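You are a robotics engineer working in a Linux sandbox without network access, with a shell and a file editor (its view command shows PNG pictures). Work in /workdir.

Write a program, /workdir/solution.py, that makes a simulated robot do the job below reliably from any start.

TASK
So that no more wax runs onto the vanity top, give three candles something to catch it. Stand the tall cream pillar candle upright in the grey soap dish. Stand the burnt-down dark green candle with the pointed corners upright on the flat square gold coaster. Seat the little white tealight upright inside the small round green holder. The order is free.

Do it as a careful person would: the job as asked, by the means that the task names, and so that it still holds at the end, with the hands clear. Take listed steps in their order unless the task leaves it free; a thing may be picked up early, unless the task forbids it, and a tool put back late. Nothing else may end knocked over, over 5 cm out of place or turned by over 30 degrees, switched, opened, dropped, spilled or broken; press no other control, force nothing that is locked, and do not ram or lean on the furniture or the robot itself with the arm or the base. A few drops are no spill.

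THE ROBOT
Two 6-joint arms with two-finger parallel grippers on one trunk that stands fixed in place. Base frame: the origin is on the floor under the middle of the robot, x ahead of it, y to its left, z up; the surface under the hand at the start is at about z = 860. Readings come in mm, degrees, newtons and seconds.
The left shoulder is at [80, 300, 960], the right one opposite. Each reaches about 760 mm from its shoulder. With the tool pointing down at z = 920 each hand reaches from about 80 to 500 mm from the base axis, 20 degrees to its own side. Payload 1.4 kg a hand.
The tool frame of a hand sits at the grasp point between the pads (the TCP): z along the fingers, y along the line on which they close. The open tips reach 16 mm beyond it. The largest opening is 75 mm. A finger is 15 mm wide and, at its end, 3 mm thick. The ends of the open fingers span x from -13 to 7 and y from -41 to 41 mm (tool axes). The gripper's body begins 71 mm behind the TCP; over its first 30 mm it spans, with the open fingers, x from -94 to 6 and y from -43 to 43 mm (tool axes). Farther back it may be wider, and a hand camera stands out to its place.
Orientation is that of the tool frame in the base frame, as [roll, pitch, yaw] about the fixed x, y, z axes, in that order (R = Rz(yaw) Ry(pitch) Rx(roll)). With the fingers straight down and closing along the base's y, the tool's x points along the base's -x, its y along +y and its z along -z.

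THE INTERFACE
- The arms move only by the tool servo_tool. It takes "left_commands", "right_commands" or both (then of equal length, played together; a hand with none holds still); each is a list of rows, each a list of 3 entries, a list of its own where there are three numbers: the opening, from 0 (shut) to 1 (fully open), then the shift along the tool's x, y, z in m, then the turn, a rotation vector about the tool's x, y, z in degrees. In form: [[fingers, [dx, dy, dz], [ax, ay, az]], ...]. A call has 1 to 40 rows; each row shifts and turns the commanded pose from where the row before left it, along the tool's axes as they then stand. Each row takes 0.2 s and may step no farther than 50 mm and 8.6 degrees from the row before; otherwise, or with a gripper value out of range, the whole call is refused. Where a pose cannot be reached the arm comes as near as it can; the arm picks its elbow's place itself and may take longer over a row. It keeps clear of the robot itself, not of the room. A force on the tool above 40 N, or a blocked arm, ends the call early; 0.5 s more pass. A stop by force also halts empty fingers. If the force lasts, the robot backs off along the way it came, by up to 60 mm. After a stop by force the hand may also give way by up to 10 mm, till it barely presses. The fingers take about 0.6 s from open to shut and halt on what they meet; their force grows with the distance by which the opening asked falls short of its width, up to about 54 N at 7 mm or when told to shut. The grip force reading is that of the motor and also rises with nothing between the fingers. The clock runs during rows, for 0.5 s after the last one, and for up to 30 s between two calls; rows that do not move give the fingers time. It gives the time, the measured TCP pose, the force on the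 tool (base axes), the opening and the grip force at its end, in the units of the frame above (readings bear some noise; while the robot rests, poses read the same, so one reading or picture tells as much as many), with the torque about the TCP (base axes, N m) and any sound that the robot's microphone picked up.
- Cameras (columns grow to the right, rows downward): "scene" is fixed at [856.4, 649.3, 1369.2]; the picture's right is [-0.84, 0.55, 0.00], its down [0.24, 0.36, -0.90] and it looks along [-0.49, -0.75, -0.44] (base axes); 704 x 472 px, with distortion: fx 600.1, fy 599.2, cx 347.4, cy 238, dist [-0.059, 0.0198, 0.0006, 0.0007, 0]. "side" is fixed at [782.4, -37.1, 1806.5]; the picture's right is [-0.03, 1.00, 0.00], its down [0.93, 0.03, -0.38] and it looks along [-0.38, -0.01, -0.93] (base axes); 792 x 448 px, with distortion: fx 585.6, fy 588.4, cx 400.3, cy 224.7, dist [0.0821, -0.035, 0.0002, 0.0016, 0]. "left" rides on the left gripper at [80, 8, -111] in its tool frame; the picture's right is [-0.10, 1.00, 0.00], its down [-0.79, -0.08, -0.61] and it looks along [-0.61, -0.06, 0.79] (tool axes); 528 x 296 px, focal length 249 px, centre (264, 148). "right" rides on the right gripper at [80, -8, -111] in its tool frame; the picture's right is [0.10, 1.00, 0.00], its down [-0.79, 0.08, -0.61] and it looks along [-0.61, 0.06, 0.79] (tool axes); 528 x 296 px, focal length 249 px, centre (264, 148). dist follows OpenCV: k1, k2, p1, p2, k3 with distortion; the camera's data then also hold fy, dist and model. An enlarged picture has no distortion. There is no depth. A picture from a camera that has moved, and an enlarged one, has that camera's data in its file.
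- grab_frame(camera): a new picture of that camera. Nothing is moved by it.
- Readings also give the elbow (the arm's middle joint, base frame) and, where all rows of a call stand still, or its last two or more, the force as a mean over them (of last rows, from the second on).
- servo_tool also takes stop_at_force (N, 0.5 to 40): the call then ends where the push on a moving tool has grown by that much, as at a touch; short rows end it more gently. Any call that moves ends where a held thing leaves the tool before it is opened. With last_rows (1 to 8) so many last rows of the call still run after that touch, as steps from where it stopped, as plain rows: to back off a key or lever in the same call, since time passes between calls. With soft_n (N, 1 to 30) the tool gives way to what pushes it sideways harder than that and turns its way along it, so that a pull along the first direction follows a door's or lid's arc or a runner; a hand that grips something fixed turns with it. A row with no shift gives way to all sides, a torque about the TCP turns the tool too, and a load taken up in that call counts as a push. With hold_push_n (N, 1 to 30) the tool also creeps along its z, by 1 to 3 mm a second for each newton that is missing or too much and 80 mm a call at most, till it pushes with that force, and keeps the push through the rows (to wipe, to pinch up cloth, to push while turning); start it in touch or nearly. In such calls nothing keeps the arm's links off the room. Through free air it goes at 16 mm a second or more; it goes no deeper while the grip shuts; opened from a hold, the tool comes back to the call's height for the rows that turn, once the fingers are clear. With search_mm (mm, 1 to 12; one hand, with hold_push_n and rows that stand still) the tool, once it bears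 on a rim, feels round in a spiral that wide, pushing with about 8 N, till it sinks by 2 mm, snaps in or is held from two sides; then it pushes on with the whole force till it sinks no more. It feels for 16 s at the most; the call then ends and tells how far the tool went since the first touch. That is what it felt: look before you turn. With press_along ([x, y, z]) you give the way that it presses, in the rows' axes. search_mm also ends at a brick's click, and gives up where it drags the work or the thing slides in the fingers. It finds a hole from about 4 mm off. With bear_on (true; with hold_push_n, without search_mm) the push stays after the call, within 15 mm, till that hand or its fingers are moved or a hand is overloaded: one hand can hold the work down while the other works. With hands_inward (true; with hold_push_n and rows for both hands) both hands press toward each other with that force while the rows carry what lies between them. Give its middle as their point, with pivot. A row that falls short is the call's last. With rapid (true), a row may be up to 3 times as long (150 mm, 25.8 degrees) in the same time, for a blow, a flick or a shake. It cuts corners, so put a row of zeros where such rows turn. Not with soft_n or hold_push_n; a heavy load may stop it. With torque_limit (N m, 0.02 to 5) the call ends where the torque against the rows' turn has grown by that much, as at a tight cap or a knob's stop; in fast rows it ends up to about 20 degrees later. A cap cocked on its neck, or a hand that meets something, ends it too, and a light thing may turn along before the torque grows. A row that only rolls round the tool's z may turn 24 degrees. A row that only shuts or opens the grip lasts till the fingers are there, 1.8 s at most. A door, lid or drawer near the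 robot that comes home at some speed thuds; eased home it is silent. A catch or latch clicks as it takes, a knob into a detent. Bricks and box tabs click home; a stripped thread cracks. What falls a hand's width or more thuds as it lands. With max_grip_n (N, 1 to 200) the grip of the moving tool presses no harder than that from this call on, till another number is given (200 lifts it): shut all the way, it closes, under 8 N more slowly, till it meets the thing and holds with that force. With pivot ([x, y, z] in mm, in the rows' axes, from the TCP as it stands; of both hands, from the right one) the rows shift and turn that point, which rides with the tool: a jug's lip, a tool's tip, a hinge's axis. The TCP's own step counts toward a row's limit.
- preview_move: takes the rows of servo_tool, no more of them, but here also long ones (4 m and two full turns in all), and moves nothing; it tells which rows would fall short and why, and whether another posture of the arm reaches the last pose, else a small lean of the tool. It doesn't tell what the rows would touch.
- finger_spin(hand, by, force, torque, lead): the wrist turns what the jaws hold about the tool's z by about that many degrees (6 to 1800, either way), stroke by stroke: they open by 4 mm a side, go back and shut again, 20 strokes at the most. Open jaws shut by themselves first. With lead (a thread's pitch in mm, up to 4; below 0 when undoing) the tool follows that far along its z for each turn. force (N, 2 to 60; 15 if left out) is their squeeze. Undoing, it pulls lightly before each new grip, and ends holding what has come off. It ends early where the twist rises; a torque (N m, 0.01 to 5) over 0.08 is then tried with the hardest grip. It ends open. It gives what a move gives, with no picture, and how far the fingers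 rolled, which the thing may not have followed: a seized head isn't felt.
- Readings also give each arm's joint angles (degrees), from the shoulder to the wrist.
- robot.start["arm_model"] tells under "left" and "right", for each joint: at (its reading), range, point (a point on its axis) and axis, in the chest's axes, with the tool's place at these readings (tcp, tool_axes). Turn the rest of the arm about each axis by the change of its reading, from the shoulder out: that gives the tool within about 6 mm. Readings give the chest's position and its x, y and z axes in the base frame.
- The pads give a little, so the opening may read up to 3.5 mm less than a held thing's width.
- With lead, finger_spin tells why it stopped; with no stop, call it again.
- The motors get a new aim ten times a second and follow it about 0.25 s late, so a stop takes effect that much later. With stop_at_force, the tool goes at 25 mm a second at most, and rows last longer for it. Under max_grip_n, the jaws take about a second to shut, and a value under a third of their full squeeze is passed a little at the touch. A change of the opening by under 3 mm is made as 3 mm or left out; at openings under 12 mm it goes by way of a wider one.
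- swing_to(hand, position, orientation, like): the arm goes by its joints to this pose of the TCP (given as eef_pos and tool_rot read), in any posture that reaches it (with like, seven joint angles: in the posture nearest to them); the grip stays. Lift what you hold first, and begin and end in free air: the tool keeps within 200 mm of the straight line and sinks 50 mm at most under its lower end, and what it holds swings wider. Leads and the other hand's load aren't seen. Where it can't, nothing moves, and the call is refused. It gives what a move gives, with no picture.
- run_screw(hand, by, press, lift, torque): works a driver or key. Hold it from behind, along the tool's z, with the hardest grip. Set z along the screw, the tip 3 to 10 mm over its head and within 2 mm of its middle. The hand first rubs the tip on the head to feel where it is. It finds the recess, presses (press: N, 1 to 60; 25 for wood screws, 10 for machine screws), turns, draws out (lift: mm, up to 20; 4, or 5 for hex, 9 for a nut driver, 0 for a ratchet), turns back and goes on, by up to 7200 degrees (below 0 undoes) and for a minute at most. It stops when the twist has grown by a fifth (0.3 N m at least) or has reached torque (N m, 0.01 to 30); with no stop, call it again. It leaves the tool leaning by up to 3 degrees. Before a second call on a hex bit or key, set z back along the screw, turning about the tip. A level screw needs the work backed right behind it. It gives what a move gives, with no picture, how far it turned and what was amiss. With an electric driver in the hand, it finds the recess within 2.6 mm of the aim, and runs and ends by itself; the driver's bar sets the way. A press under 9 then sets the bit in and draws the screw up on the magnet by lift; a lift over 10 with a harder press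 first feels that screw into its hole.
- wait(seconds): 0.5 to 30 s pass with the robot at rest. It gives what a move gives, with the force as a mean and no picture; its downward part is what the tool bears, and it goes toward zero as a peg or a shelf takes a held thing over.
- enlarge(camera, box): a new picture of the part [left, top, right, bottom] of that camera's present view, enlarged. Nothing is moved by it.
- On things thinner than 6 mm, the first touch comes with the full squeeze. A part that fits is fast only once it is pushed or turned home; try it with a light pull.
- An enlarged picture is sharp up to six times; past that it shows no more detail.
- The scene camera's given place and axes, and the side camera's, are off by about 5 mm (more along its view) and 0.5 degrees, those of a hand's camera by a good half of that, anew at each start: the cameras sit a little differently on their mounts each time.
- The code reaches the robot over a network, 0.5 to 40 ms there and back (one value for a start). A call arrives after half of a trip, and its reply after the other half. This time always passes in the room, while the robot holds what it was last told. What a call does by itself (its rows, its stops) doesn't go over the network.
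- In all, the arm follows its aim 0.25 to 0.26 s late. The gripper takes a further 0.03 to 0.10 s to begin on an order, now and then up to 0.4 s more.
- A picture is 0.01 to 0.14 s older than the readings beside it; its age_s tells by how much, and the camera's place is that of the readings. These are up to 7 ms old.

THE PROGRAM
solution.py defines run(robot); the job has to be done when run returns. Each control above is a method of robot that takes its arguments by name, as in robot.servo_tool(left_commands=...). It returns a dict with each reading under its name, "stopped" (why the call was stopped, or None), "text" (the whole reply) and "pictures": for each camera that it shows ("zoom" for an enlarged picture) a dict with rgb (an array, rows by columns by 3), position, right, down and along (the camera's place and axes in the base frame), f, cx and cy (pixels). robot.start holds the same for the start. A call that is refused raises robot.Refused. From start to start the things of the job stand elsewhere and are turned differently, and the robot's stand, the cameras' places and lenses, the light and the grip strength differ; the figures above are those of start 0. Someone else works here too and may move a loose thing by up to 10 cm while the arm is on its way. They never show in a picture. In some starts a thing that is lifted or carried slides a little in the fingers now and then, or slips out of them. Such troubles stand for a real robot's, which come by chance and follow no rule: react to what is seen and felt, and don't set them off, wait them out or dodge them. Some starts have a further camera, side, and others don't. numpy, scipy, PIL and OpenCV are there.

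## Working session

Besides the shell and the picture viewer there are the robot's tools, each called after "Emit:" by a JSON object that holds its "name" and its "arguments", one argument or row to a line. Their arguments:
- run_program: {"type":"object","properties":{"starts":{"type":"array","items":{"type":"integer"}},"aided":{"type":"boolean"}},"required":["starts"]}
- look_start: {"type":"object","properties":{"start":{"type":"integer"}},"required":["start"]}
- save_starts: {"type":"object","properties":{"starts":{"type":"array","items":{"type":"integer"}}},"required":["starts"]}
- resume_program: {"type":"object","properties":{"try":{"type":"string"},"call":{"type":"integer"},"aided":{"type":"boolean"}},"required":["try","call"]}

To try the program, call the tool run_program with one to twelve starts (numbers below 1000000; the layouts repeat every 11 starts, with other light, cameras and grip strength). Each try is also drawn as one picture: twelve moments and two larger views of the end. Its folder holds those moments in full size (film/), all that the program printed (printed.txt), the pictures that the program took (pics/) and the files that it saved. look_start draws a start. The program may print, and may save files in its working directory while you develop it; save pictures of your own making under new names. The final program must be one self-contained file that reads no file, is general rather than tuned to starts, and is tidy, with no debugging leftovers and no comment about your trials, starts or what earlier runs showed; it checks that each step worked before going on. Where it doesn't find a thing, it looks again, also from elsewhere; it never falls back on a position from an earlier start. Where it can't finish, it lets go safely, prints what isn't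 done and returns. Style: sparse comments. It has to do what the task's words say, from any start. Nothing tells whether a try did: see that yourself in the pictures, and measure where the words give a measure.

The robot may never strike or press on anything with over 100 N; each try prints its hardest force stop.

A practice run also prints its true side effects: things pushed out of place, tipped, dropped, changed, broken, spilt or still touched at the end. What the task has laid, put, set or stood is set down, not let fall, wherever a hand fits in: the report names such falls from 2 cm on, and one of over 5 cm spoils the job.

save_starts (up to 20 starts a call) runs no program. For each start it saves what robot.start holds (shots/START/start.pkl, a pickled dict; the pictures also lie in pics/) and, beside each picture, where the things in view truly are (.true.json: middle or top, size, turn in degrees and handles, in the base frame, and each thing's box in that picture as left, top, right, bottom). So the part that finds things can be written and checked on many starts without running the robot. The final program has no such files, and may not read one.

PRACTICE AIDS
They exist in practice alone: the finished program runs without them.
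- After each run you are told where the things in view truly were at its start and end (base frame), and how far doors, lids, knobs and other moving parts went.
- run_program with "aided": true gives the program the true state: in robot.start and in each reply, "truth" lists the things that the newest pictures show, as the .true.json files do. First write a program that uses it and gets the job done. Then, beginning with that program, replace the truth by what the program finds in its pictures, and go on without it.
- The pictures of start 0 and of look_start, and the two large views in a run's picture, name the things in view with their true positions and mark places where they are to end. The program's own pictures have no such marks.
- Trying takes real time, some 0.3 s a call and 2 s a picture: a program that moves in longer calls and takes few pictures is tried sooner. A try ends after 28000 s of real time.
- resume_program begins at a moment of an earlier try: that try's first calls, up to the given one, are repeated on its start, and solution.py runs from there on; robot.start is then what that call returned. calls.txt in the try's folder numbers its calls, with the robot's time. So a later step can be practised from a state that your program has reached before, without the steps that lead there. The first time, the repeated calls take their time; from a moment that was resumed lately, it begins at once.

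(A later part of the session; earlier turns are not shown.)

Emit:
{"name": "run_program", "arguments": {
  "starts": [1],
  "aided": true
}}

```text
start 1: the program ran to its end; ended at 492 s after 608 calls; force stops 0; side effects: none; picture: runs/007_start1/film.png
truly, at the start (base frame, mm): pillar candle middle [586.0, 113.0, 919.0], turned -100.0 degrees; soap dish middle [543.0, 306.0, 872.0], turned 87.0 degrees; burnt-down candle middle [600.0, -32.0, 892.0], turned -90.0 degrees; candle coaster middle [540.0, -170.0, 861.0], turned -90.0 degrees; tealight middle [500.0, -69.0, 868.0], turned 107.0 degrees; tealight holder top [493.0, 98.0, 868.0], turned -11.0 degrees; lighter safety slide middle [440.0, -434.0, 882.0], slid to 0.0 (shut 0.0, open 10.0); candle lighter middle [440.0, -504.0, 870.0], turned -90.0 degrees; plastic scraper middle [520.0, -435.0, 867.0], turned -90.0 degrees; lighter button middle [440.0, -484.0, 884.0], slid to -0.0 (shut 0.0, open 5.0); tealight holder middle [493.0, 98.0, 873.0], turned -11.0 degrees; small dish middle [655.0, -295.0, 875.0], turned -90.0 degrees; corner cabinet drawer middle [650.0, -455.0, 737.0], slid to 0.0 (shut 0.0, open 615.0); candle snuffer middle [713.0, 190.0, 877.0], turned 88.0 degrees; face cloth middle [468.0, 648.0, 863.0], its own corners [[375.0, 745.0, 863.0], [369.0, 561.0, 864.0], [555.0, 554.0, 863.0], [560.0, 738.0, 863.0]], 100% lying open; top vanity drawer middle [651.0, 80.0, 742.0], slid to 0.0 (shut 0.0, open 615.0)
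truly, at the end (base frame, mm): pillar candle middle [545.0, 308.0, 929.0], turned -84.0 degrees; soap dish middle [543.0, 306.0, 872.0], turned 87.0 degrees; burnt-down candle middle [542.0, -170.0, 894.0], turned -87.0 degrees; candle coaster middle [540.0, -170.0, 861.0], turned -90.0 degrees; tealight middle [492.0, 97.0, 876.0], turned 125.0 degrees; tealight holder top [493.0, 98.0, 868.0], turned -10.0 degrees; lighter safety slide middle [440.0, -434.0, 882.0], slid to 0.0 (shut 0.0, open 10.0); candle lighter middle [440.0, -504.0, 870.0], turned -90.0 degrees; lighter button middle [440.0, -484.0, 884.0], slid to -0.0 (shut 0.0, open 5.0); plastic scraper middle [520.0, -435.0, 867.0], turned -90.0 degrees; tealight holder middle [493.0, 98.0, 873.0], turned -10.0 degrees; small dish middle [655.0, -295.0, 875.0], turned -90.0 degrees; face cloth middle [468.0, 648.0, 863.0], its own corners [[375.0, 745.0, 863.0], [369.0, 561.0, 864.0], [555.0, 554.0, 863.0], [560.0, 738.0, 863.0]], 100% lying open
truly, parts that move: lighter safety slide slides from 0 (shut) to 10 (open) mm: 0 at the start, 0 to 0 on the way, 0 at the end; lighter button slides from 0 (shut) to 5 (open) mm: -0 at the start, -0 to -0 on the way, -0 at the end; corner cabinet drawer slides from 0 (shut) to 615 (open) mm: 0 at the start, 0 to 0 on the way, 0 at the end; top vanity drawer slides from 0 (shut) to 615 (open) mm: 0 at the start, 0 to 0 on the way, 0 at the end; cool shot button slides from 0 (shut) to 4 (open) mm: -0 at the start, -0 to -0 on the way, -0 at the end; spray bottle trigger turns from 0 (shut) to 20 (open) degrees: -0 at the start, -0 to -0 on the way, -0 at the end; toothbrush button slides from 0 (shut) to 2 (open) mm: -0 at the start, -0 to -0 on the way, -0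 at the end; soap pump slides from 0 (shut) to 9 (open) mm: -0 at the start, -0 to -0 on the way, -0 at the end
the green candle won't go in
the coaster is not in sight
the coaster is not in sight
Done: the pillar candle on the soap dish
NOT done: the green candle on the coaster
Done: the tealight on the holder
calls 608 pics 374 clock 491.8 cpu 181
```

View /workdir/runs/007_start1/film.png

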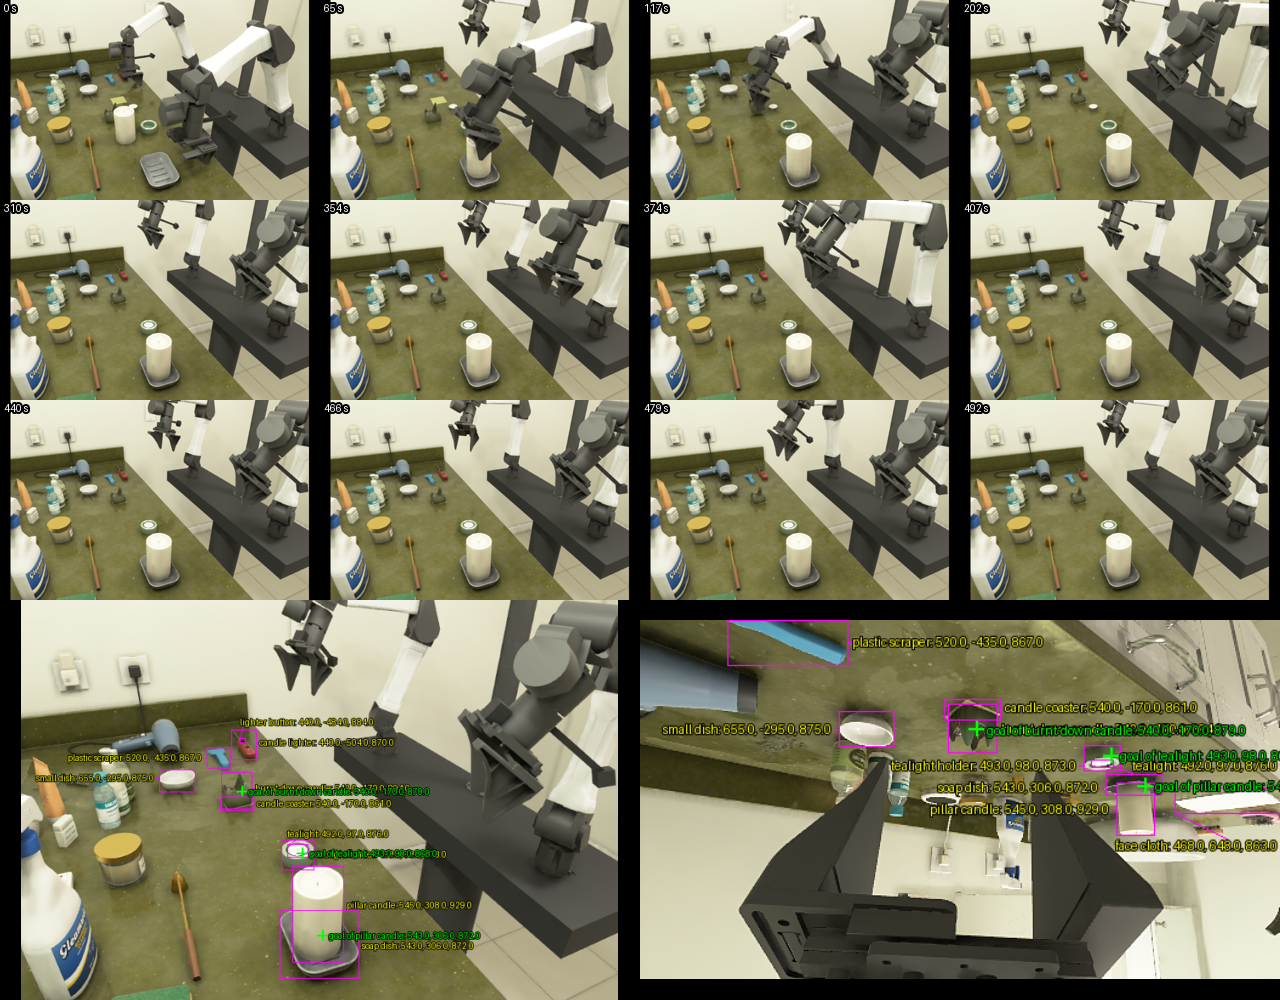

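```bash
cd /workdir/runs/007_start1; ls; wc -l trace.txt; head -150 trace.txt | cut -c1-190
```

```text
calls.txt
film
film.png
pics
printed.txt
solution.py
tiles.pkl
trace.txt
821 trace.txt
# prepare
  c1 2s mv l n5 at [ 376.9  300.  1010.9] miss [ 0.   1.  -0.1 -0.5 -0.3 -5.1] lead [0. 0. 0.] gap 75.0 0.1 F [-1.8, -0.2, -2.8]
# park left
  c2 4s mv l n8 at [ 301.   330.8 1070.3] miss [0.5 0.1 0.4 1.  0.8 0.3] lead [0. 0. 0.] gap 75.0 0.0 F [2.3, -0.8, 3.6]
   fingers left fingers q0.81 [ 0.1 -0.1  0.   4.3  1.5  0.3]
  c4 6s mv r n5 at [ 377.7 -304.  1009. ] miss [ 0.   0.9 -0.1 -0.1 -0.5 -5.8] lead [0. 0. 0.] gap 75.0 0.1 F [-1.6, 0.4, -3.3]
# park right
  c5 8s mv r n8 at [ 301.4 -329.4 1070.5] miss [-0.1 -0.1 -0.3  1.4  0.6  0.5] lead [0. 0. 0.] gap 75.0 0.1 F [-0.3, 2.7, -1.3]
   fingers right fingers q0.88 [-0.1 -0.1  0.  -4.4  1.4  3.7]
# find ['pillar candle', 'soap dish', 'green candle', 'coaster', 'tealight', 'holder']
   t2 c8 see pillar scene q0.96 c1.00 ok  [592.6 125.  860. ] yaw7 lean0.1 d1.1 err [ 6.6 12.   0.5] tilt 0 
   t3 c9 see soap d scene q0.93 c1.00 ok  [547.5 317.1 859.9] yaw88 lean0.0 d0.2 err [ 4.5 11.1 -0.1] tilt 0 
   t4 c10 see green  scene q0.70 c0.69 ok  [607.  -16.3 860. ] yaw1 lean0.0 d2.2 err [ 7.  14.2 -0. ] tilt 0 
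   t5 c11 see coaste scene q0.99 c0.94 ok  [ 548.4 -158.9  860. ] yaw1 lean0.1 d4.4 err [ 8.4 11.1 -0. ] tilt 0 
   t6 c12 see tealig scene q1.00 c0.76 ok  [507.2 -59.7 860. ] yaw13 lean0.0 d0.4 err [7.2 9.3 0.5] tilt 0 
   t7 c13 see holder scene q0.45 c1.00 FAIL  [497.7 105.3 860. ] yaw19 lean0.0 d0.0 err [ 4.7  7.3 -0. ] tilt 0 
   t8 c15 see holder side  q0.88 c1.00 ok  [494.6  95.3 860. ] yaw0 lean0.0 d1.6 err [ 1.6 -2.7  0. ] tilt 0 
   t9 c16 see pillar scene q0.96 c1.00 ok  [591.6 123.  860.1] yaw7 lean0.0 d0.3 err [ 5.6 10.   0.6] tilt 0 
   t10 c16 see soap d scene q0.91 c1.00 ok  [546.9 316.1 859.9] yaw88 lean0.1 d0.3 err [ 3.9 10.2 -0.1] tilt 0 
   t11 c16 see green  scene q0.81 c0.68 ok  [606.3 -18.2 860. ] yaw1 lean0.0 d0.2 err [ 6.3 12.3  0. ] tilt 0 
   t12 c16 see coaste scene q1.00 c0.94 ok  [ 548.5 -157.5  859.9] yaw1 lean0.1 d0.7 err [ 8.5 12.5 -0.1] tilt 0 
   t13 c16 see tealig scene q0.95 c0.75 ok  [507.2 -59.1 860. ] yaw8 lean0.0 d0.4 err [7.2 9.9 0.5] tilt 0 
   t14 c16 see holder scene q0.61 c1.00 ok  [497.8 102.6 860. ] yaw-10 lean0.1 d8.0 err [4.8 4.6 0. ] tilt 0 
   t15 c17 see pillar side  q1.00 c1.00 ok  [588.4 118.4 860. ] yaw8 lean0.1 d3.2 err [2.4 5.3 0.5] tilt 0 
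   t16 c17 see soap d side  q1.00 c1.00 ok  [544.  312.7 859.9] yaw88 lean0.1 d1.0 err [ 1.   6.7 -0.1] tilt 0 
   t17 c17 see green  side  q0.54 c1.00 FAIL  [601.9 -21.7 860. ] yaw1 lean0.0 d0.0 err [1.9 8.8 0. ] tilt 0 
   t18 c17 see coaste side  q1.00 c1.00 ok  [ 543.  -164.3  859.7] yaw0 lean0.1 d4.2 err [ 3.   5.8 -0.3] tilt 0 
   t19 c17 see tealig side  q1.00 c1.00 ok  [502.7 -63.2 860.1] yaw8 lean0.1 d0.5 err [2.7 5.8 0.6] tilt 0 
   t20 c17 see holder side  q0.81 c1.00 ok  [494.9 104.1 860.4] yaw-8 lean0.1 d0.6 err [1.9 6.1 0.4] tilt 0 
   t21 c18 see pillar left  q0.92 c1.00 ok  [588.2 119.5 860.1] yaw7 lean0.1 d0.0 err [2.1 6.4 0.6] tilt 0 H [-0.5 -1.2 -0.2  0.2  0.   0.3]
   t22 c18 see soap d left  q0.92 c1.00 ok  [543.5 311.7 859.7] yaw87 lean0.1 d1.4 err [ 0.5  5.7 -0.3] tilt 0 H [-0.2 -0.2  0.2 -4.7  2.2 -4.9]
   t23 c18 see green  left  q0.80 c0.58 ok  [601.  -24.4 859.9] yaw1 lean0.0 d0.4 err [ 1.   6.2 -0.1] tilt 0 H [-0.1 -0.4  0.2 -3.7  2.5 -3.8]
   t24 c18 see coaste left  q0.98 c1.00 ok  [ 542.4 -165.   859.6] yaw0 lean0.1 d0.1 err [ 2.4  5.  -0.4] tilt 0 H [-0.1 -0.5  0.1 -3.4  2.2 -3.5]
   t25 c18 see tealig left  q0.99 c1.00 ok  [501.8 -64.1 860. ] yaw9 lean0.1 d0.2 err [1.8 4.9 0.5] tilt 0 H [-0.1 -0.4  0.1 -3.8  2.  -3.8]
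   t26 c18 see holder left  q0.93 c1.00 ok  [494.7 102.7 860.6] yaw-9 lean0.1 d0.9 err [1.7 4.7 0.6] tilt 0 H [-0.2 -0.7  0.2 -2.4  2.1 -2.9]
   t27 c19 see pillar right q0.38 c0.34 FAIL  [587.7 118.4 860.3] yaw7 lean0.1 d0.0 err [1.6 5.3 0.8] tilt 0 
   t28 c19 see soap d right q0.85 c1.00 ok  [543.5 309.8 859.6] yaw88 lean0.1 d1.5 err [ 0.4  3.8 -0.4] tilt 0 H [-0.6 -1.1 -2.8 -2.7  4.2  0.1]
   t29 c19 see green  right q0.80 c1.00 ok  [601.6 -24.5 860.1] yaw1 lean0.0 d1.2 err [1.6 6.  0.1] tilt 0 H [-0.8 -1.1 -2.7 -1.2  1.6 -1.4]
   t30 c19 see coaste right q1.00 c1.00 ok  [ 543.5 -164.7  859.7] yaw0 lean0.1 d0.9 err [ 3.5  5.3 -0.3] tilt 0 H [-0.8 -1.  -2.6 -0.7  1.2 -3.3]
   t31 c19 see tealig right q0.98 c1.00 ok  [502.8 -64.  859.9] yaw9 lean0.1 d0.1 err [2.8 5.  0.4] tilt 0 H [-0.8 -1.  -2.6 -0.5  1.2 -3. ]
   t32 c19 see holder right q0.65 c1.00 ok  [495.1 102.9 860.7] yaw-9 lean0.1 d0.4 err [2.1 4.9 0.7] tilt 0 H [-0.8 -1.2 -2.7  0.1  1.2 -1.8]
# done? pillar candle False [-190.8  -52.3   -8.5] lean 0.1
# find ['pillar candle']
   t33 c20 see pillar scene q0.96 c1.00 ok  [588.1 118.2 860.3] yaw7 lean0.1 d0.1 err [2.  5.2 0.8] tilt 0 
   t34 c21 see pillar side  q1.00 c1.00 ok  [588.  118.1 860.3] yaw7 lean0.1 d0.2 err [1.9 5.  0.8] tilt 0 
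   t35 c22 see pillar left  q0.94 c1.00 ok  [587.9 118.1 860.3] yaw4 lean0.1 d0.1 err [1.9 5.1 0.8] tilt 0 H [-0.2 -0.7  0.2 -2.8  1.9 -2.1]
   t36 c23 see pillar right q0.41 c0.34 FAIL  [587.9 118.1 860.3] yaw4 lean0.1 d0.0 err [1.9 5.1 0.8] tilt 0 
# find ['soap dish']
   t37 c24 see soap d scene q0.93 c1.00 ok  [544.3 310.9 859.5] yaw88 lean0.2 d0.3 err [ 1.3  4.9 -0.5] tilt 0 
   t38 c25 see soap d side  q1.00 c1.00 ok  [544.3 310.9 859.5] yaw88 lean0.2 d0.0 err [ 1.3  4.9 -0.5] tilt 0 
   t39 c26 see soap d left  q0.94 c1.00 ok  [544.1 311.  859.5] yaw88 lean0.2 d0.2 err [ 1.   5.  -0.5] tilt 0 H [-0.2 -0.7  0.2 -3.   2.  -2.7]
   t40 c27 see soap d right q0.76 c1.00 ok  [543.9 310.9 859.5] yaw88 lean0.2 d0.2 err [ 0.9  5.  -0.5] tilt 0 H [-0.8 -1.2 -2.7 -0.2  1.4 -1.6]
# approach pillar candle
# plan left -18.99950911848176 36
  c28 26s mv l n11 at [507.2 146.4 965. ] miss [-0.2  0.3 -0.7 -5.1  2.  -0.4] lead [0. 0. 0.] gap 75.0 0.0 F [-7.4, 2.8, -2.4]
   t41 c29 see green  left  q0.84 c0.84 ok  [602.1 -24.9 859.9] yaw1 lean0.0 d0.3 err [ 2.1  5.6 -0.1] tilt 0 H [-0.4 -0.3  0.1 -2.7  3.4 -1.7]
   t42 c29 see coaste left  q1.00 c0.95 ok  [ 543.3 -164.9  859.6] yaw0 lean0.1 d0.2 err [ 3.3  5.1 -0.4] tilt 0 H [-0.4 -0.3  0.1 -2.6  3.9 -2.3]
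   t43 c29 see tealig left  q1.00 c1.00 ok  [502.6 -64.5 859.8] yaw9 lean0.1 d0.2 err [2.6 4.5 0.3] tilt 0 H [-0.4 -0.2  0.1 -3.1  3.6 -2. ]
   t44 c29 see holder left  q1.00 c0.54 ok  [495.1 102.4 860.8] yaw-8 lean0.1 d0.4 err [2.2 4.3 0.8] tilt 0 H [-0.2 -0.2  0.3 -4.1  3.7 -0.9]
  c30 28s mv l n3 at [509.6 147.4 964.2] miss [-0.2  0.3 -0.8 -5.1  1.9 -0.3] lead [0. 0. 0.] gap 75.0 0.0 F [-4.8, 2.2, -0.4]
   t45 c31 see pillar left  q0.97 c1.00 ok  [588.3 117.3 860.3] yaw4 lean0.1 d0.4 err [2.2 4.2 0.8] tilt 0 H [-0.2 -0.2  0.3 -4.   4.3 -1.1]
  c32 29s mv l n2 at [516.  143.1 957.7] miss [-0.3 -0.7  0.1  3.4 -0.2  7.4] lead [ 3.1 -1.1  0.4] gap 75.0 0.1 F [-0.1, 0.5, 1.2]
  c33 30s mv l n2 at [514.3 143.2 952.3] miss [-0.2 -0.2  0.3  1.8 -0.1  2. ] lead [ 1.1 -0.9 -4. ] gap 75.0 0.1 F [1.3, -0.2, 3.5]
  c34 30s mv l n1 at [513.8 143.  950.9] miss [ 0.  -0.1  0.2  1.2 -0.3  0.6] lead [ 0.1 -0.9 -5.2] gap 75.0 0.0 F [-1.9, 1.1, 1.0]
   t46 c35 see pillar left  q0.97 c0.85 ok  [588.2 117.1 860.3] yaw4 lean0.1 d0.2 err [2.1 4.1 0.8] tilt 0 H [-0.2 -0.2  0.3 -4.4  4.5 -0.9]
  c36 31s mv l n3 at [529.1 137.  944.8] miss [ 0.1  0.1  0.1 -1.2 -0.1 -2.1] lead [-0.5 -0.5 -5.2] gap 75.0 0.0 F [-5.9, 2.4, -1.9]
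  c37 32s mv l n3 at [545.9 131.  942.6] miss [ 0.2  0.1  0.2 -0.7 -0.4 -1. ] lead [ 0.3 -0.5 -3.9] gap 75.0 0.0 F [-6.7, 1.9, -2.0]
   t47 c38 see pillar left  q0.93 c0.79 ok  [588.2 117.2 860.3] yaw4 lean0.1 d0.0 err [2.1 4.1 0.8] tilt 0 H [-0.3 -0.2  0.4 -4.3  4.2 -0.7]
  c39 34s mv l n3 at [567.3 123.8 939.4] miss [ 0.  -0.1  0.2  0.4 -0.1  0.7] lead [ 0.8 -0.1 -3.1] gap 75.0 0.0 F [-7.9, 2.9, -1.2]
  c40 35s mv l n3 at [588.7 117.2 936.7] miss [ 0.1 -0.2  0.1  0.5  0.   1.3] lead [ 0.5 -0.  -3.5] gap 75.0 0.1 F [0.4, -2.0, 0.6]
   t48 c41 see pillar left  q0.98 c0.56 ok  [588.3 117.3 860.3] yaw5 lean0.1 d0.2 err [2.2 4.2 0.8] tilt 0 H [-0.3 -0.1  0.2 -4.6  3.3 -0.4]
  c42 36s mv l n1 at [589.  116.4 936.3] miss [ 0.2 -0.   0.3  0.7 -0.9  1. ] lead [ 0.4  0.2 -4. ] gap 75.0 0.1 F [-4.5, 1.0, 0.5]
# grip left pillar candle
  c43 37s mv l n3 at [589.5 117.3 936.4] miss [ 0.3 -0.2  0.1  1.2 -0.   1. ] lead [ 0.4  0.2 -4. ] gap 63.1 59.3 F [0.9, -0.3, 1.9]
   t49 c44 see pillar left  q0.96 c0.44 ok  [592.5 115.8 859.8] yaw4 lean1.5 d4.9 err [ 8.   2.1 -0.7] tilt 0 H [-0.3 -0.1  0.2 -4.6  3.3 -0.4]
  c45 38s mv l n3 at [588.8 116.4 937.4] miss [  0.1  -0.1  -0.    4.3  -2.5 -11.5] lead [-0.1  0.3 -4.4] gap 63.1 59.2 F [5.1, -1.6, -1.7]
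  c46 40s mv l n5 at [571.9 123.7 940.6] miss [  1.4   3.6   0.1  -7.8   3.2 -21.3] lead [-2.7  1.8  2.6] gap 63.1 57.0 F [12.2, -3.5, -0.9]
  c47 42s mv l n4 at [570.4 124.  943. ] miss [  1.4   3.7   0.1  -9.3   3.5 -18.9] lead [ 2.  -0.1 15.4] gap 63.1 56.8 F [1.6, -0.7, -5.2]
  c48 43s mv l n4 at [574.9 121.8 951.6] miss [  0.6   2.1  -0.2  -4.8   1.3 -10.2] lead [ 7.6 -2.2 26.7] gap 63.1 56.7 F [-0.8, -0.4, -7.1]
  c49 44s mv l n2 at [579.6 120.4 967.5] miss [ 0.   0.5 -0.2 -0.1 -0.1  5.7] lead [10.5 -3.  32.9] gap 63.1 57.2 F [-2.7, 1.2, -5.6]
  c50 45s mv l n1 at [579.6 120.2 967.6] miss [ 0.   0.4 -0.2 -0.1 -0.3  5.8] lead [10.6 -2.9 29.5] gap 63.1 56.8 F [4.4, -0.7, -2.5]
  c51 46s mv l n1 at [578.9 120.4 960.7] miss [-0.   0.8  0.1 -0.8 -0.1 -1.1] lead [10.7 -2.7 26. ] gap 63.1 56.6 F [3.7, -1.9, -1.0]
   t50 c52 see soap d scene q0.92 c1.00 ok  [544.8 310.5 859.5] yaw88 lean0.2 d0.3 err [ 1.8  4.5 -0.5] tilt 0 
   t51 c52 see pillar scene q0.45 c0.70 FAIL  [581.1 118.9 884.6] yaw4 lean2.3 d0.0 err [8.4 3.3 4. ] tilt 3 
   t52 c53 see soap d side  q1.00 c1.00 ok  [544.8 310.4 859.5] yaw88 lean0.2 d0.1 err [ 1.7  4.4 -0.5] tilt 0 
   t53 c54 see pillar left  q0.92 c0.51 ok MOVED [587.5 116.4 879.4] yaw5 lean3.0 d8.6 err [ 8.6  2.7 -1.2] tilt 3 H [-0.3 -0.1  0.2 -4.6  3.4 -0.4]
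   t54 c55 see soap d right q0.67 c1.00 ok  [544.6 310.4 859.5] yaw88 lean0.2 d0.2 err [ 1.5  4.4 -0.5] tilt 0 H [-0.7 -1.1 -2.6  0.1  1.2 -2.6]
# carry left pillar candle
  c56 48s mv l n2 at [581.1 119.8 991.4] miss [-0.5 -1.2  0.   2.3 -0.5 10.7] lead [11.3 -2.6 26.8] gap 63.1 56.6 F [-7.9, 1.6, -6.3]
  c57 49s mv l n2 at [578.1 120.1 982.1] miss [-0.   0.7 -0.1 -0.7 -0.2  1.5] lead [ 9.9 -2.3 20.4] gap 63.1 56.8 F [-7.7, 2.2, -6.8]
  c58 50s mv l n4 at [570.3 158.6 972.6] miss [-0.1  1.3  0.1 -0.1  0.4 -9.2] lead [10.3 -2.2 19.5] gap 63.1 57.4 F [13.1, -4.1, -0.4]
  c59 52s mv l n4 at [562.9 194.9 977.7] miss [-0.3  0.9 -0.1  0.3 -1.5 -3.8] lead [10.3 -2.4 25. ] gap 63.1 56.7 F [0.3, 0.0, -4.3]
  c60 53s mv l n4 at [555.9 233.  982. ] miss [-0.5  0.7  0.2  1.1 -1.6  0.8] lead [10.2 -1.5 27.3] gap 63.1 56.8 F [-2.3, 0.3, -6.3]
  c61 54s mv l n4 at [546.8 270.9 981.8] miss [-0.6  0.9 -0.  -0.3 -1.8  0.9] lead [ 9.5 -0.6 26.8] gap 63.1 56.4 F [13.3, -1.8, 0.2]
  c62 56s mv l n4 at [539.1 309.8 981.9] miss [-0.8  0.8  0.1 -0.2 -1.1  1.3] lead [ 9.7  0.5 26.3] gap 63.1 56.6 F [8.7, 0.2, -1.3]
  c63 56s mv l n1 at [539.  310.  981.7] miss [-0.8  0.8  0.2 -0.3 -0.9  1.1] lead [ 9.8  1.1 25.5] gap 63.1 56.7 F [6.3, -0.3, -2.3]
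  c64 57s mv l n1 at [538.9 311.1 980.8] miss [-0.3  0.8  0.2 -0.4  0.2  0.2] lead [10.   1.7 24.8] gap 63.1 57.0 F [-0.1, -0.2, -4.6]
   t55 c65 see soap d scene q0.85 c0.75 ok  [544.8 310.5 859.5] yaw87 lean0.2 d0.2 err [ 1.7  4.5 -0.5] tilt 0 
   t56 c65 see pillar scene q0.85 c0.69 ok  [536.8 308.6 895.6] yaw29 lean0.7 d7.3 err [1.  4.4 0.1] tilt 1 
   t57 c66 see soap d side  q1.00 c0.61 ok  [544.7 311.7 859.5] yaw87 lean0.2 d0.1 err [ 1.7  5.7 -0.5] tilt 0 
   t58 c67 see pillar left  q0.93 c0.57 ok  [535.5 306.4 893.5] yaw27 lean0.8 d2.6 err [-0.3  2.3 -2. ] tilt 1 H [-0.2 -0.2 -0.5  2.6  1.4 -3.5]
   t59 c68 see soap d right q0.66 c0.74 ok  [544.4 311.9 859.5] yaw88 lean0.2 d0.1 err [ 1.4  5.9 -0.5] tilt 0 H [-0.7 -1.1 -2.5  0.   3.3 -2.6]
   t60 c68 see pillar right q0.73 c0.76 ok  [536.4 308.2 895.5] yaw28 lean0.5 d2.8 err [ 0.5  3.8 -0. ] tilt 1 H [-0.6 -1.1 -2.5 -0.1  3.  -2.9]
# line_up left pillar candle 24.69827762978315
  c69 60s mv l n3 at [537.8 312.6 984.4] miss [ 0.6 -0.5  0.3 -2.2  0.4  8.5] lead [10.4  2.  24.9] gap 63.1 56.4 F [-7.7, -1.2, -5.3]
  c70 60s mv l n2 at [538.3 312.8 980.4] miss [ 0.1  0.  -0.  -1.7  0.5  4.5] lead [11.7  1.8 19.8] gap 63.1 57.2 F [-4.5, -0.8, -4.6]
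  c71 61s mv l n1 at [540.1 312.8 979.1] miss [ 0.1 -0.2 -0.2  0.1  0.5  3.2] lead [12.   1.5 17.1] gap 63.1 57.3 F [-10.5, -1.3, -8.5]
  c72 62s mv l n1 at [540.  312.6 977.7] miss [ 0.1  0.  -0.2  0.   0.3  1.8] lead [11.9  1.2 15.1] gap 63.1 56.6 F [-3.8, -0.2, -2.3]
   t61 c73 see soap d scene q0.89 c0.76 ok  [544.6 311.9 859.4] yaw87 lean0.2 d0.2 err [ 1.6  5.9 -0.6] tilt 0 
   t62 c73 see pillar scene q0.95 c0.69 ok  [544.3 311.6 891.6] yaw25 lean0.1 d0.6 err [1.4 3.7 0.1] tilt 0 
   t63 c74 see soap d side  q1.00 c0.59 ok  [544.6 311.6 859.4] yaw87 lean0.2 d0.1 err [ 1.6  5.6 -0.6] tilt 0 
   t64 c75 see pillar left  q0.82 c0.61 ok  [543.9 311.3 891.1] yaw24 lean0.2 d0.0 err [ 0.1  3.4 -0.4] tilt 0 H [-0.6 -0.3 -0.9  1.3  2.4 -4.9]
   t65 c76 see soap d right q0.54 c0.74 FAIL  [544.7 311.6 859.4] yaw87 lean0.2 d0.0 err [ 1.6  5.6 -0.6] tilt 0 
   t66 c76 see pillar right q0.81 c0.76 ok  [543.9 312.1 891.9] yaw25 lean0.2 d1.1 err [0.1 4.1 0.4] tilt 0 H [-0.6 -1.1 -2.5  0.2  3.  -3.2]
# lower left [544.4 311.8 866.4] 24.69827762978315
  c77 64s mv l n3 at [539.6 313.3 970.8] miss [0.  0.  0.1 0.2 0.7 0.3] lead [12.   1.1 14.3] gap 63.1 56.8 F [0.1, -0.5, -2.7]
  c78 65s mv l n3 at [540.2 312.8 963.9] miss [ 0.   0.1 -0.   0.8  0.3  0.9] lead [11.9  0.7 14.1] gap 63.1 57.1 F [1.9, 0.7, -1.4]
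  c79 66s mv l n3 at [539.9 311.8 956. ] miss [-0.   0.1 -0.1  0.4 -0.5  0.5] lead [11.4  0.5 13.6] gap 63.1 56.5 F [1.7, 0.1, 0.9]
  c80 68s mv l n2 at [540.6 312.5 956. ] miss [ 0.1 -0.3  0.   1.1  0.2  3.6] lead [11.2  0.9 13.3] gap 63.1 56.9 F [5.0, -0.9, 0.9]
  c81 68s mv l n2 at [540.  311.9 955.7] miss [-0.  -0.6 -0.1  0.5 -0.4  3.3] lead [10.5  0.8 11.1] gap 63.1 56.8 F [5.5, 0.9, 2.4]
  c82 69s mv l n2 at [539.9 313.  955.9] miss [ 0.  -0.7  0.   0.4  0.7  3.5] lead [10.2  1.   9.2] gap 63.1 57.3 F [5.2, 0.5, 4.8]
  c83 70s mv l n2 at [539.9 313.3 955.9] miss [-0.  -0.8  0.   0.4  1.   3.5] lead [10.   0.6  7.1] gap 63.1 56.7 F [6.0, 0.2, 4.2]
  c84 71s mv l n2 at [539.9 312.6 955.7] miss [-0.  -0.7 -0.1  0.4  0.3  3.3] lead [9.8 0.1 5. ] gap 63.1 57.0 F [0.3, 0.1, 1.8]
  c85 72s mv l n1 at [540.3 311.6 955.4] miss [-0.  -0.6 -0.2  0.8 -0.7  3. ] lead [ 9.6 -0.1  3. ] gap 63.1 56.8 F [-3.7, 1.1, 0.4]
   t67 c86 see soap d scene q0.88 c0.75 ok  [544.5 311.9 859.4] yaw87 lean0.2 d0.1 err [ 1.5  5.9 -0.6] tilt 0 
   t68 c86 see pillar scene q0.89 c0.69 ok  [545.5 311.7 868.9] yaw25 lean0.7 d1.0 err [ 0.7  3.7 -0.6] tilt 0 
   t69 c87 see soap d side  q1.00 c0.56 ok  [544.4 311.8 859.4] yaw88 lean0.2 d0.0 err [ 1.3  5.9 -0.6] tilt 0 
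   t70 c88 see soap d left  q1.00 c0.31 ok  [544.3 311.8 859.4] yaw88 lean0.2 d0.1 err [ 1.2  5.8 -0.6] tilt 0 H [-0.9 -0.9 -0.   0.9  4.2 -6.3]
   t71 c88 see pillar left  q0.94 c0.60 ok  [545.8 313.2 869.6] yaw24 lean1.1 d0.1 err [0.7 4.6 0.1] tilt 0 H [-0.8 -0.9 -0.   1.   4.2 -6.4]
   t72 c89 see soap d right q0.65 c0.75 ok  [544.3 311.6 859.4] yaw88 lean0.2 d0.2 err [ 1.3  5.6 -0.6] tilt 0 H [-0.7 -1.1 -2.5  0.1  3.  -3.5]
   t73 c89 see pillar right q0.85 c0.59 ok  [545.8 313.1 869.6] yaw24 lean1.0 d0.1 err [-0.1  4.6  0.1] tilt 0 H [-0.6 -1.1 -2.5  0.2  3.  -3.7]
# release left pillar candle
  c90 75s mv l n3 at [539.7 313.4 956.2] miss [-0.  -0.6 -0.1  0.5 -0.2  3.1] lead [ 9.6 -0.1  3. ] gap 75.0 0.1 F [-0.1, 0.2, -0.1]
# withdraw left pillar candle
  c91 76s mv l n3 at [522.1 313.8 957.2] miss [-0.  -0.9 -0.   9.2 -0.4 -3.9] lead [ 9.1  0.2 -0.1] gap 75.0 0.1 F [9.6, -0.1, 2.3]
  c92 77s mv l n4 at [490.6 313.6 964.9] miss [-0.  -0.7  0.1  4.3 -1.3 -1.2] lead [3.6 0.4 2.2] gap 75.0 0.1 F [3.5, -0.4, 0.9]
  c93 78s mv l n3 at [463.9 315.7 972.3] miss [-0.  -0.7  0.3  4.3  0.   1.2] lead [1.  1.2 3. ] gap 75.0 0.2 F [5.0, -0.3, 1.4]
   t74 c94 see soap d left  q0.83 c0.80 ok  [543.9 311.6 859.4] yaw88 lean0.2 d0.4 err [ 0.9  5.6 -0.6] tilt 0 H [-0.1 -0.7  0.  -2.2  3.1 -3.8]
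   t75 c94 see pillar left  q0.91 c0.90 ok  [544.  313.5 871.5] yaw25 lean0.8 d3.6 err [-1.8  5.4  2. ] tilt 0 H [-0.1 -0.8  0.1 -3.1  2.9 -3.1]
# clear pillar candle False
  c95 80s mv l n3 at [468.9 314.3 971.6] miss [-0.  -0.7  0.3  4.2  0.1  1.1] lead [1.  1.2 3. ] gap 75.0 0.0 F [3.7, 0.3, 0.6]
# park left
  c96 82s mv l n7 at [ 300.6  329.9 1065. ] miss [-0.   0.6  0.1  0.6 -0.1 -5. ] lead [0. 0. 0.] gap 75.0 0.0 F [1.5, -0.4, -2.4]
# find ['soap dish', 'pillar candle']
   t76 c97 see soap d scene q0.90 c0.75 ok  [545.5 311.5 859.4] yaw87 lean0.2 d0.5 err [ 2.4  5.6 -0.6] tilt 0 
   t77 c97 see pillar scene q0.98 c1.00 ok  [546.2 313.7 870. ] yaw28 lean0.5 d2.5 err [0.9 5.2 0.5] tilt 0 
   t78 c98 see soap d side  q1.00 c0.76 ok  [544.4 311.4 859.4] yaw87 lean0.2 d0.1 err [ 1.3  5.4 -0.6] tilt 0 
   t79 c98 see pillar side  q0.99 c1.00 ok  [546.1 313.5 870.1] yaw29 lean0.1 d0.2 err [1.1 5.4 0.6] tilt 0 
   t80 c99 see soap d left  q0.93 c0.78 ok  [544.6 311.3 859.4] yaw87 lean0.2 d0.3 err [ 1.6  5.3 -0.6] tilt 0 H [-0.  -0.4  0.2 -4.1  2.6 -3.4]
   t81 c99 see pillar left  q0.88 c0.74 ok  [546.3 313.7 870.1] yaw29 lean0.1 d0.3 err [1.2 5.6 0.6] tilt 0 H [-0.1 -0.3  0.3 -4.7  2.9 -2.5]
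```

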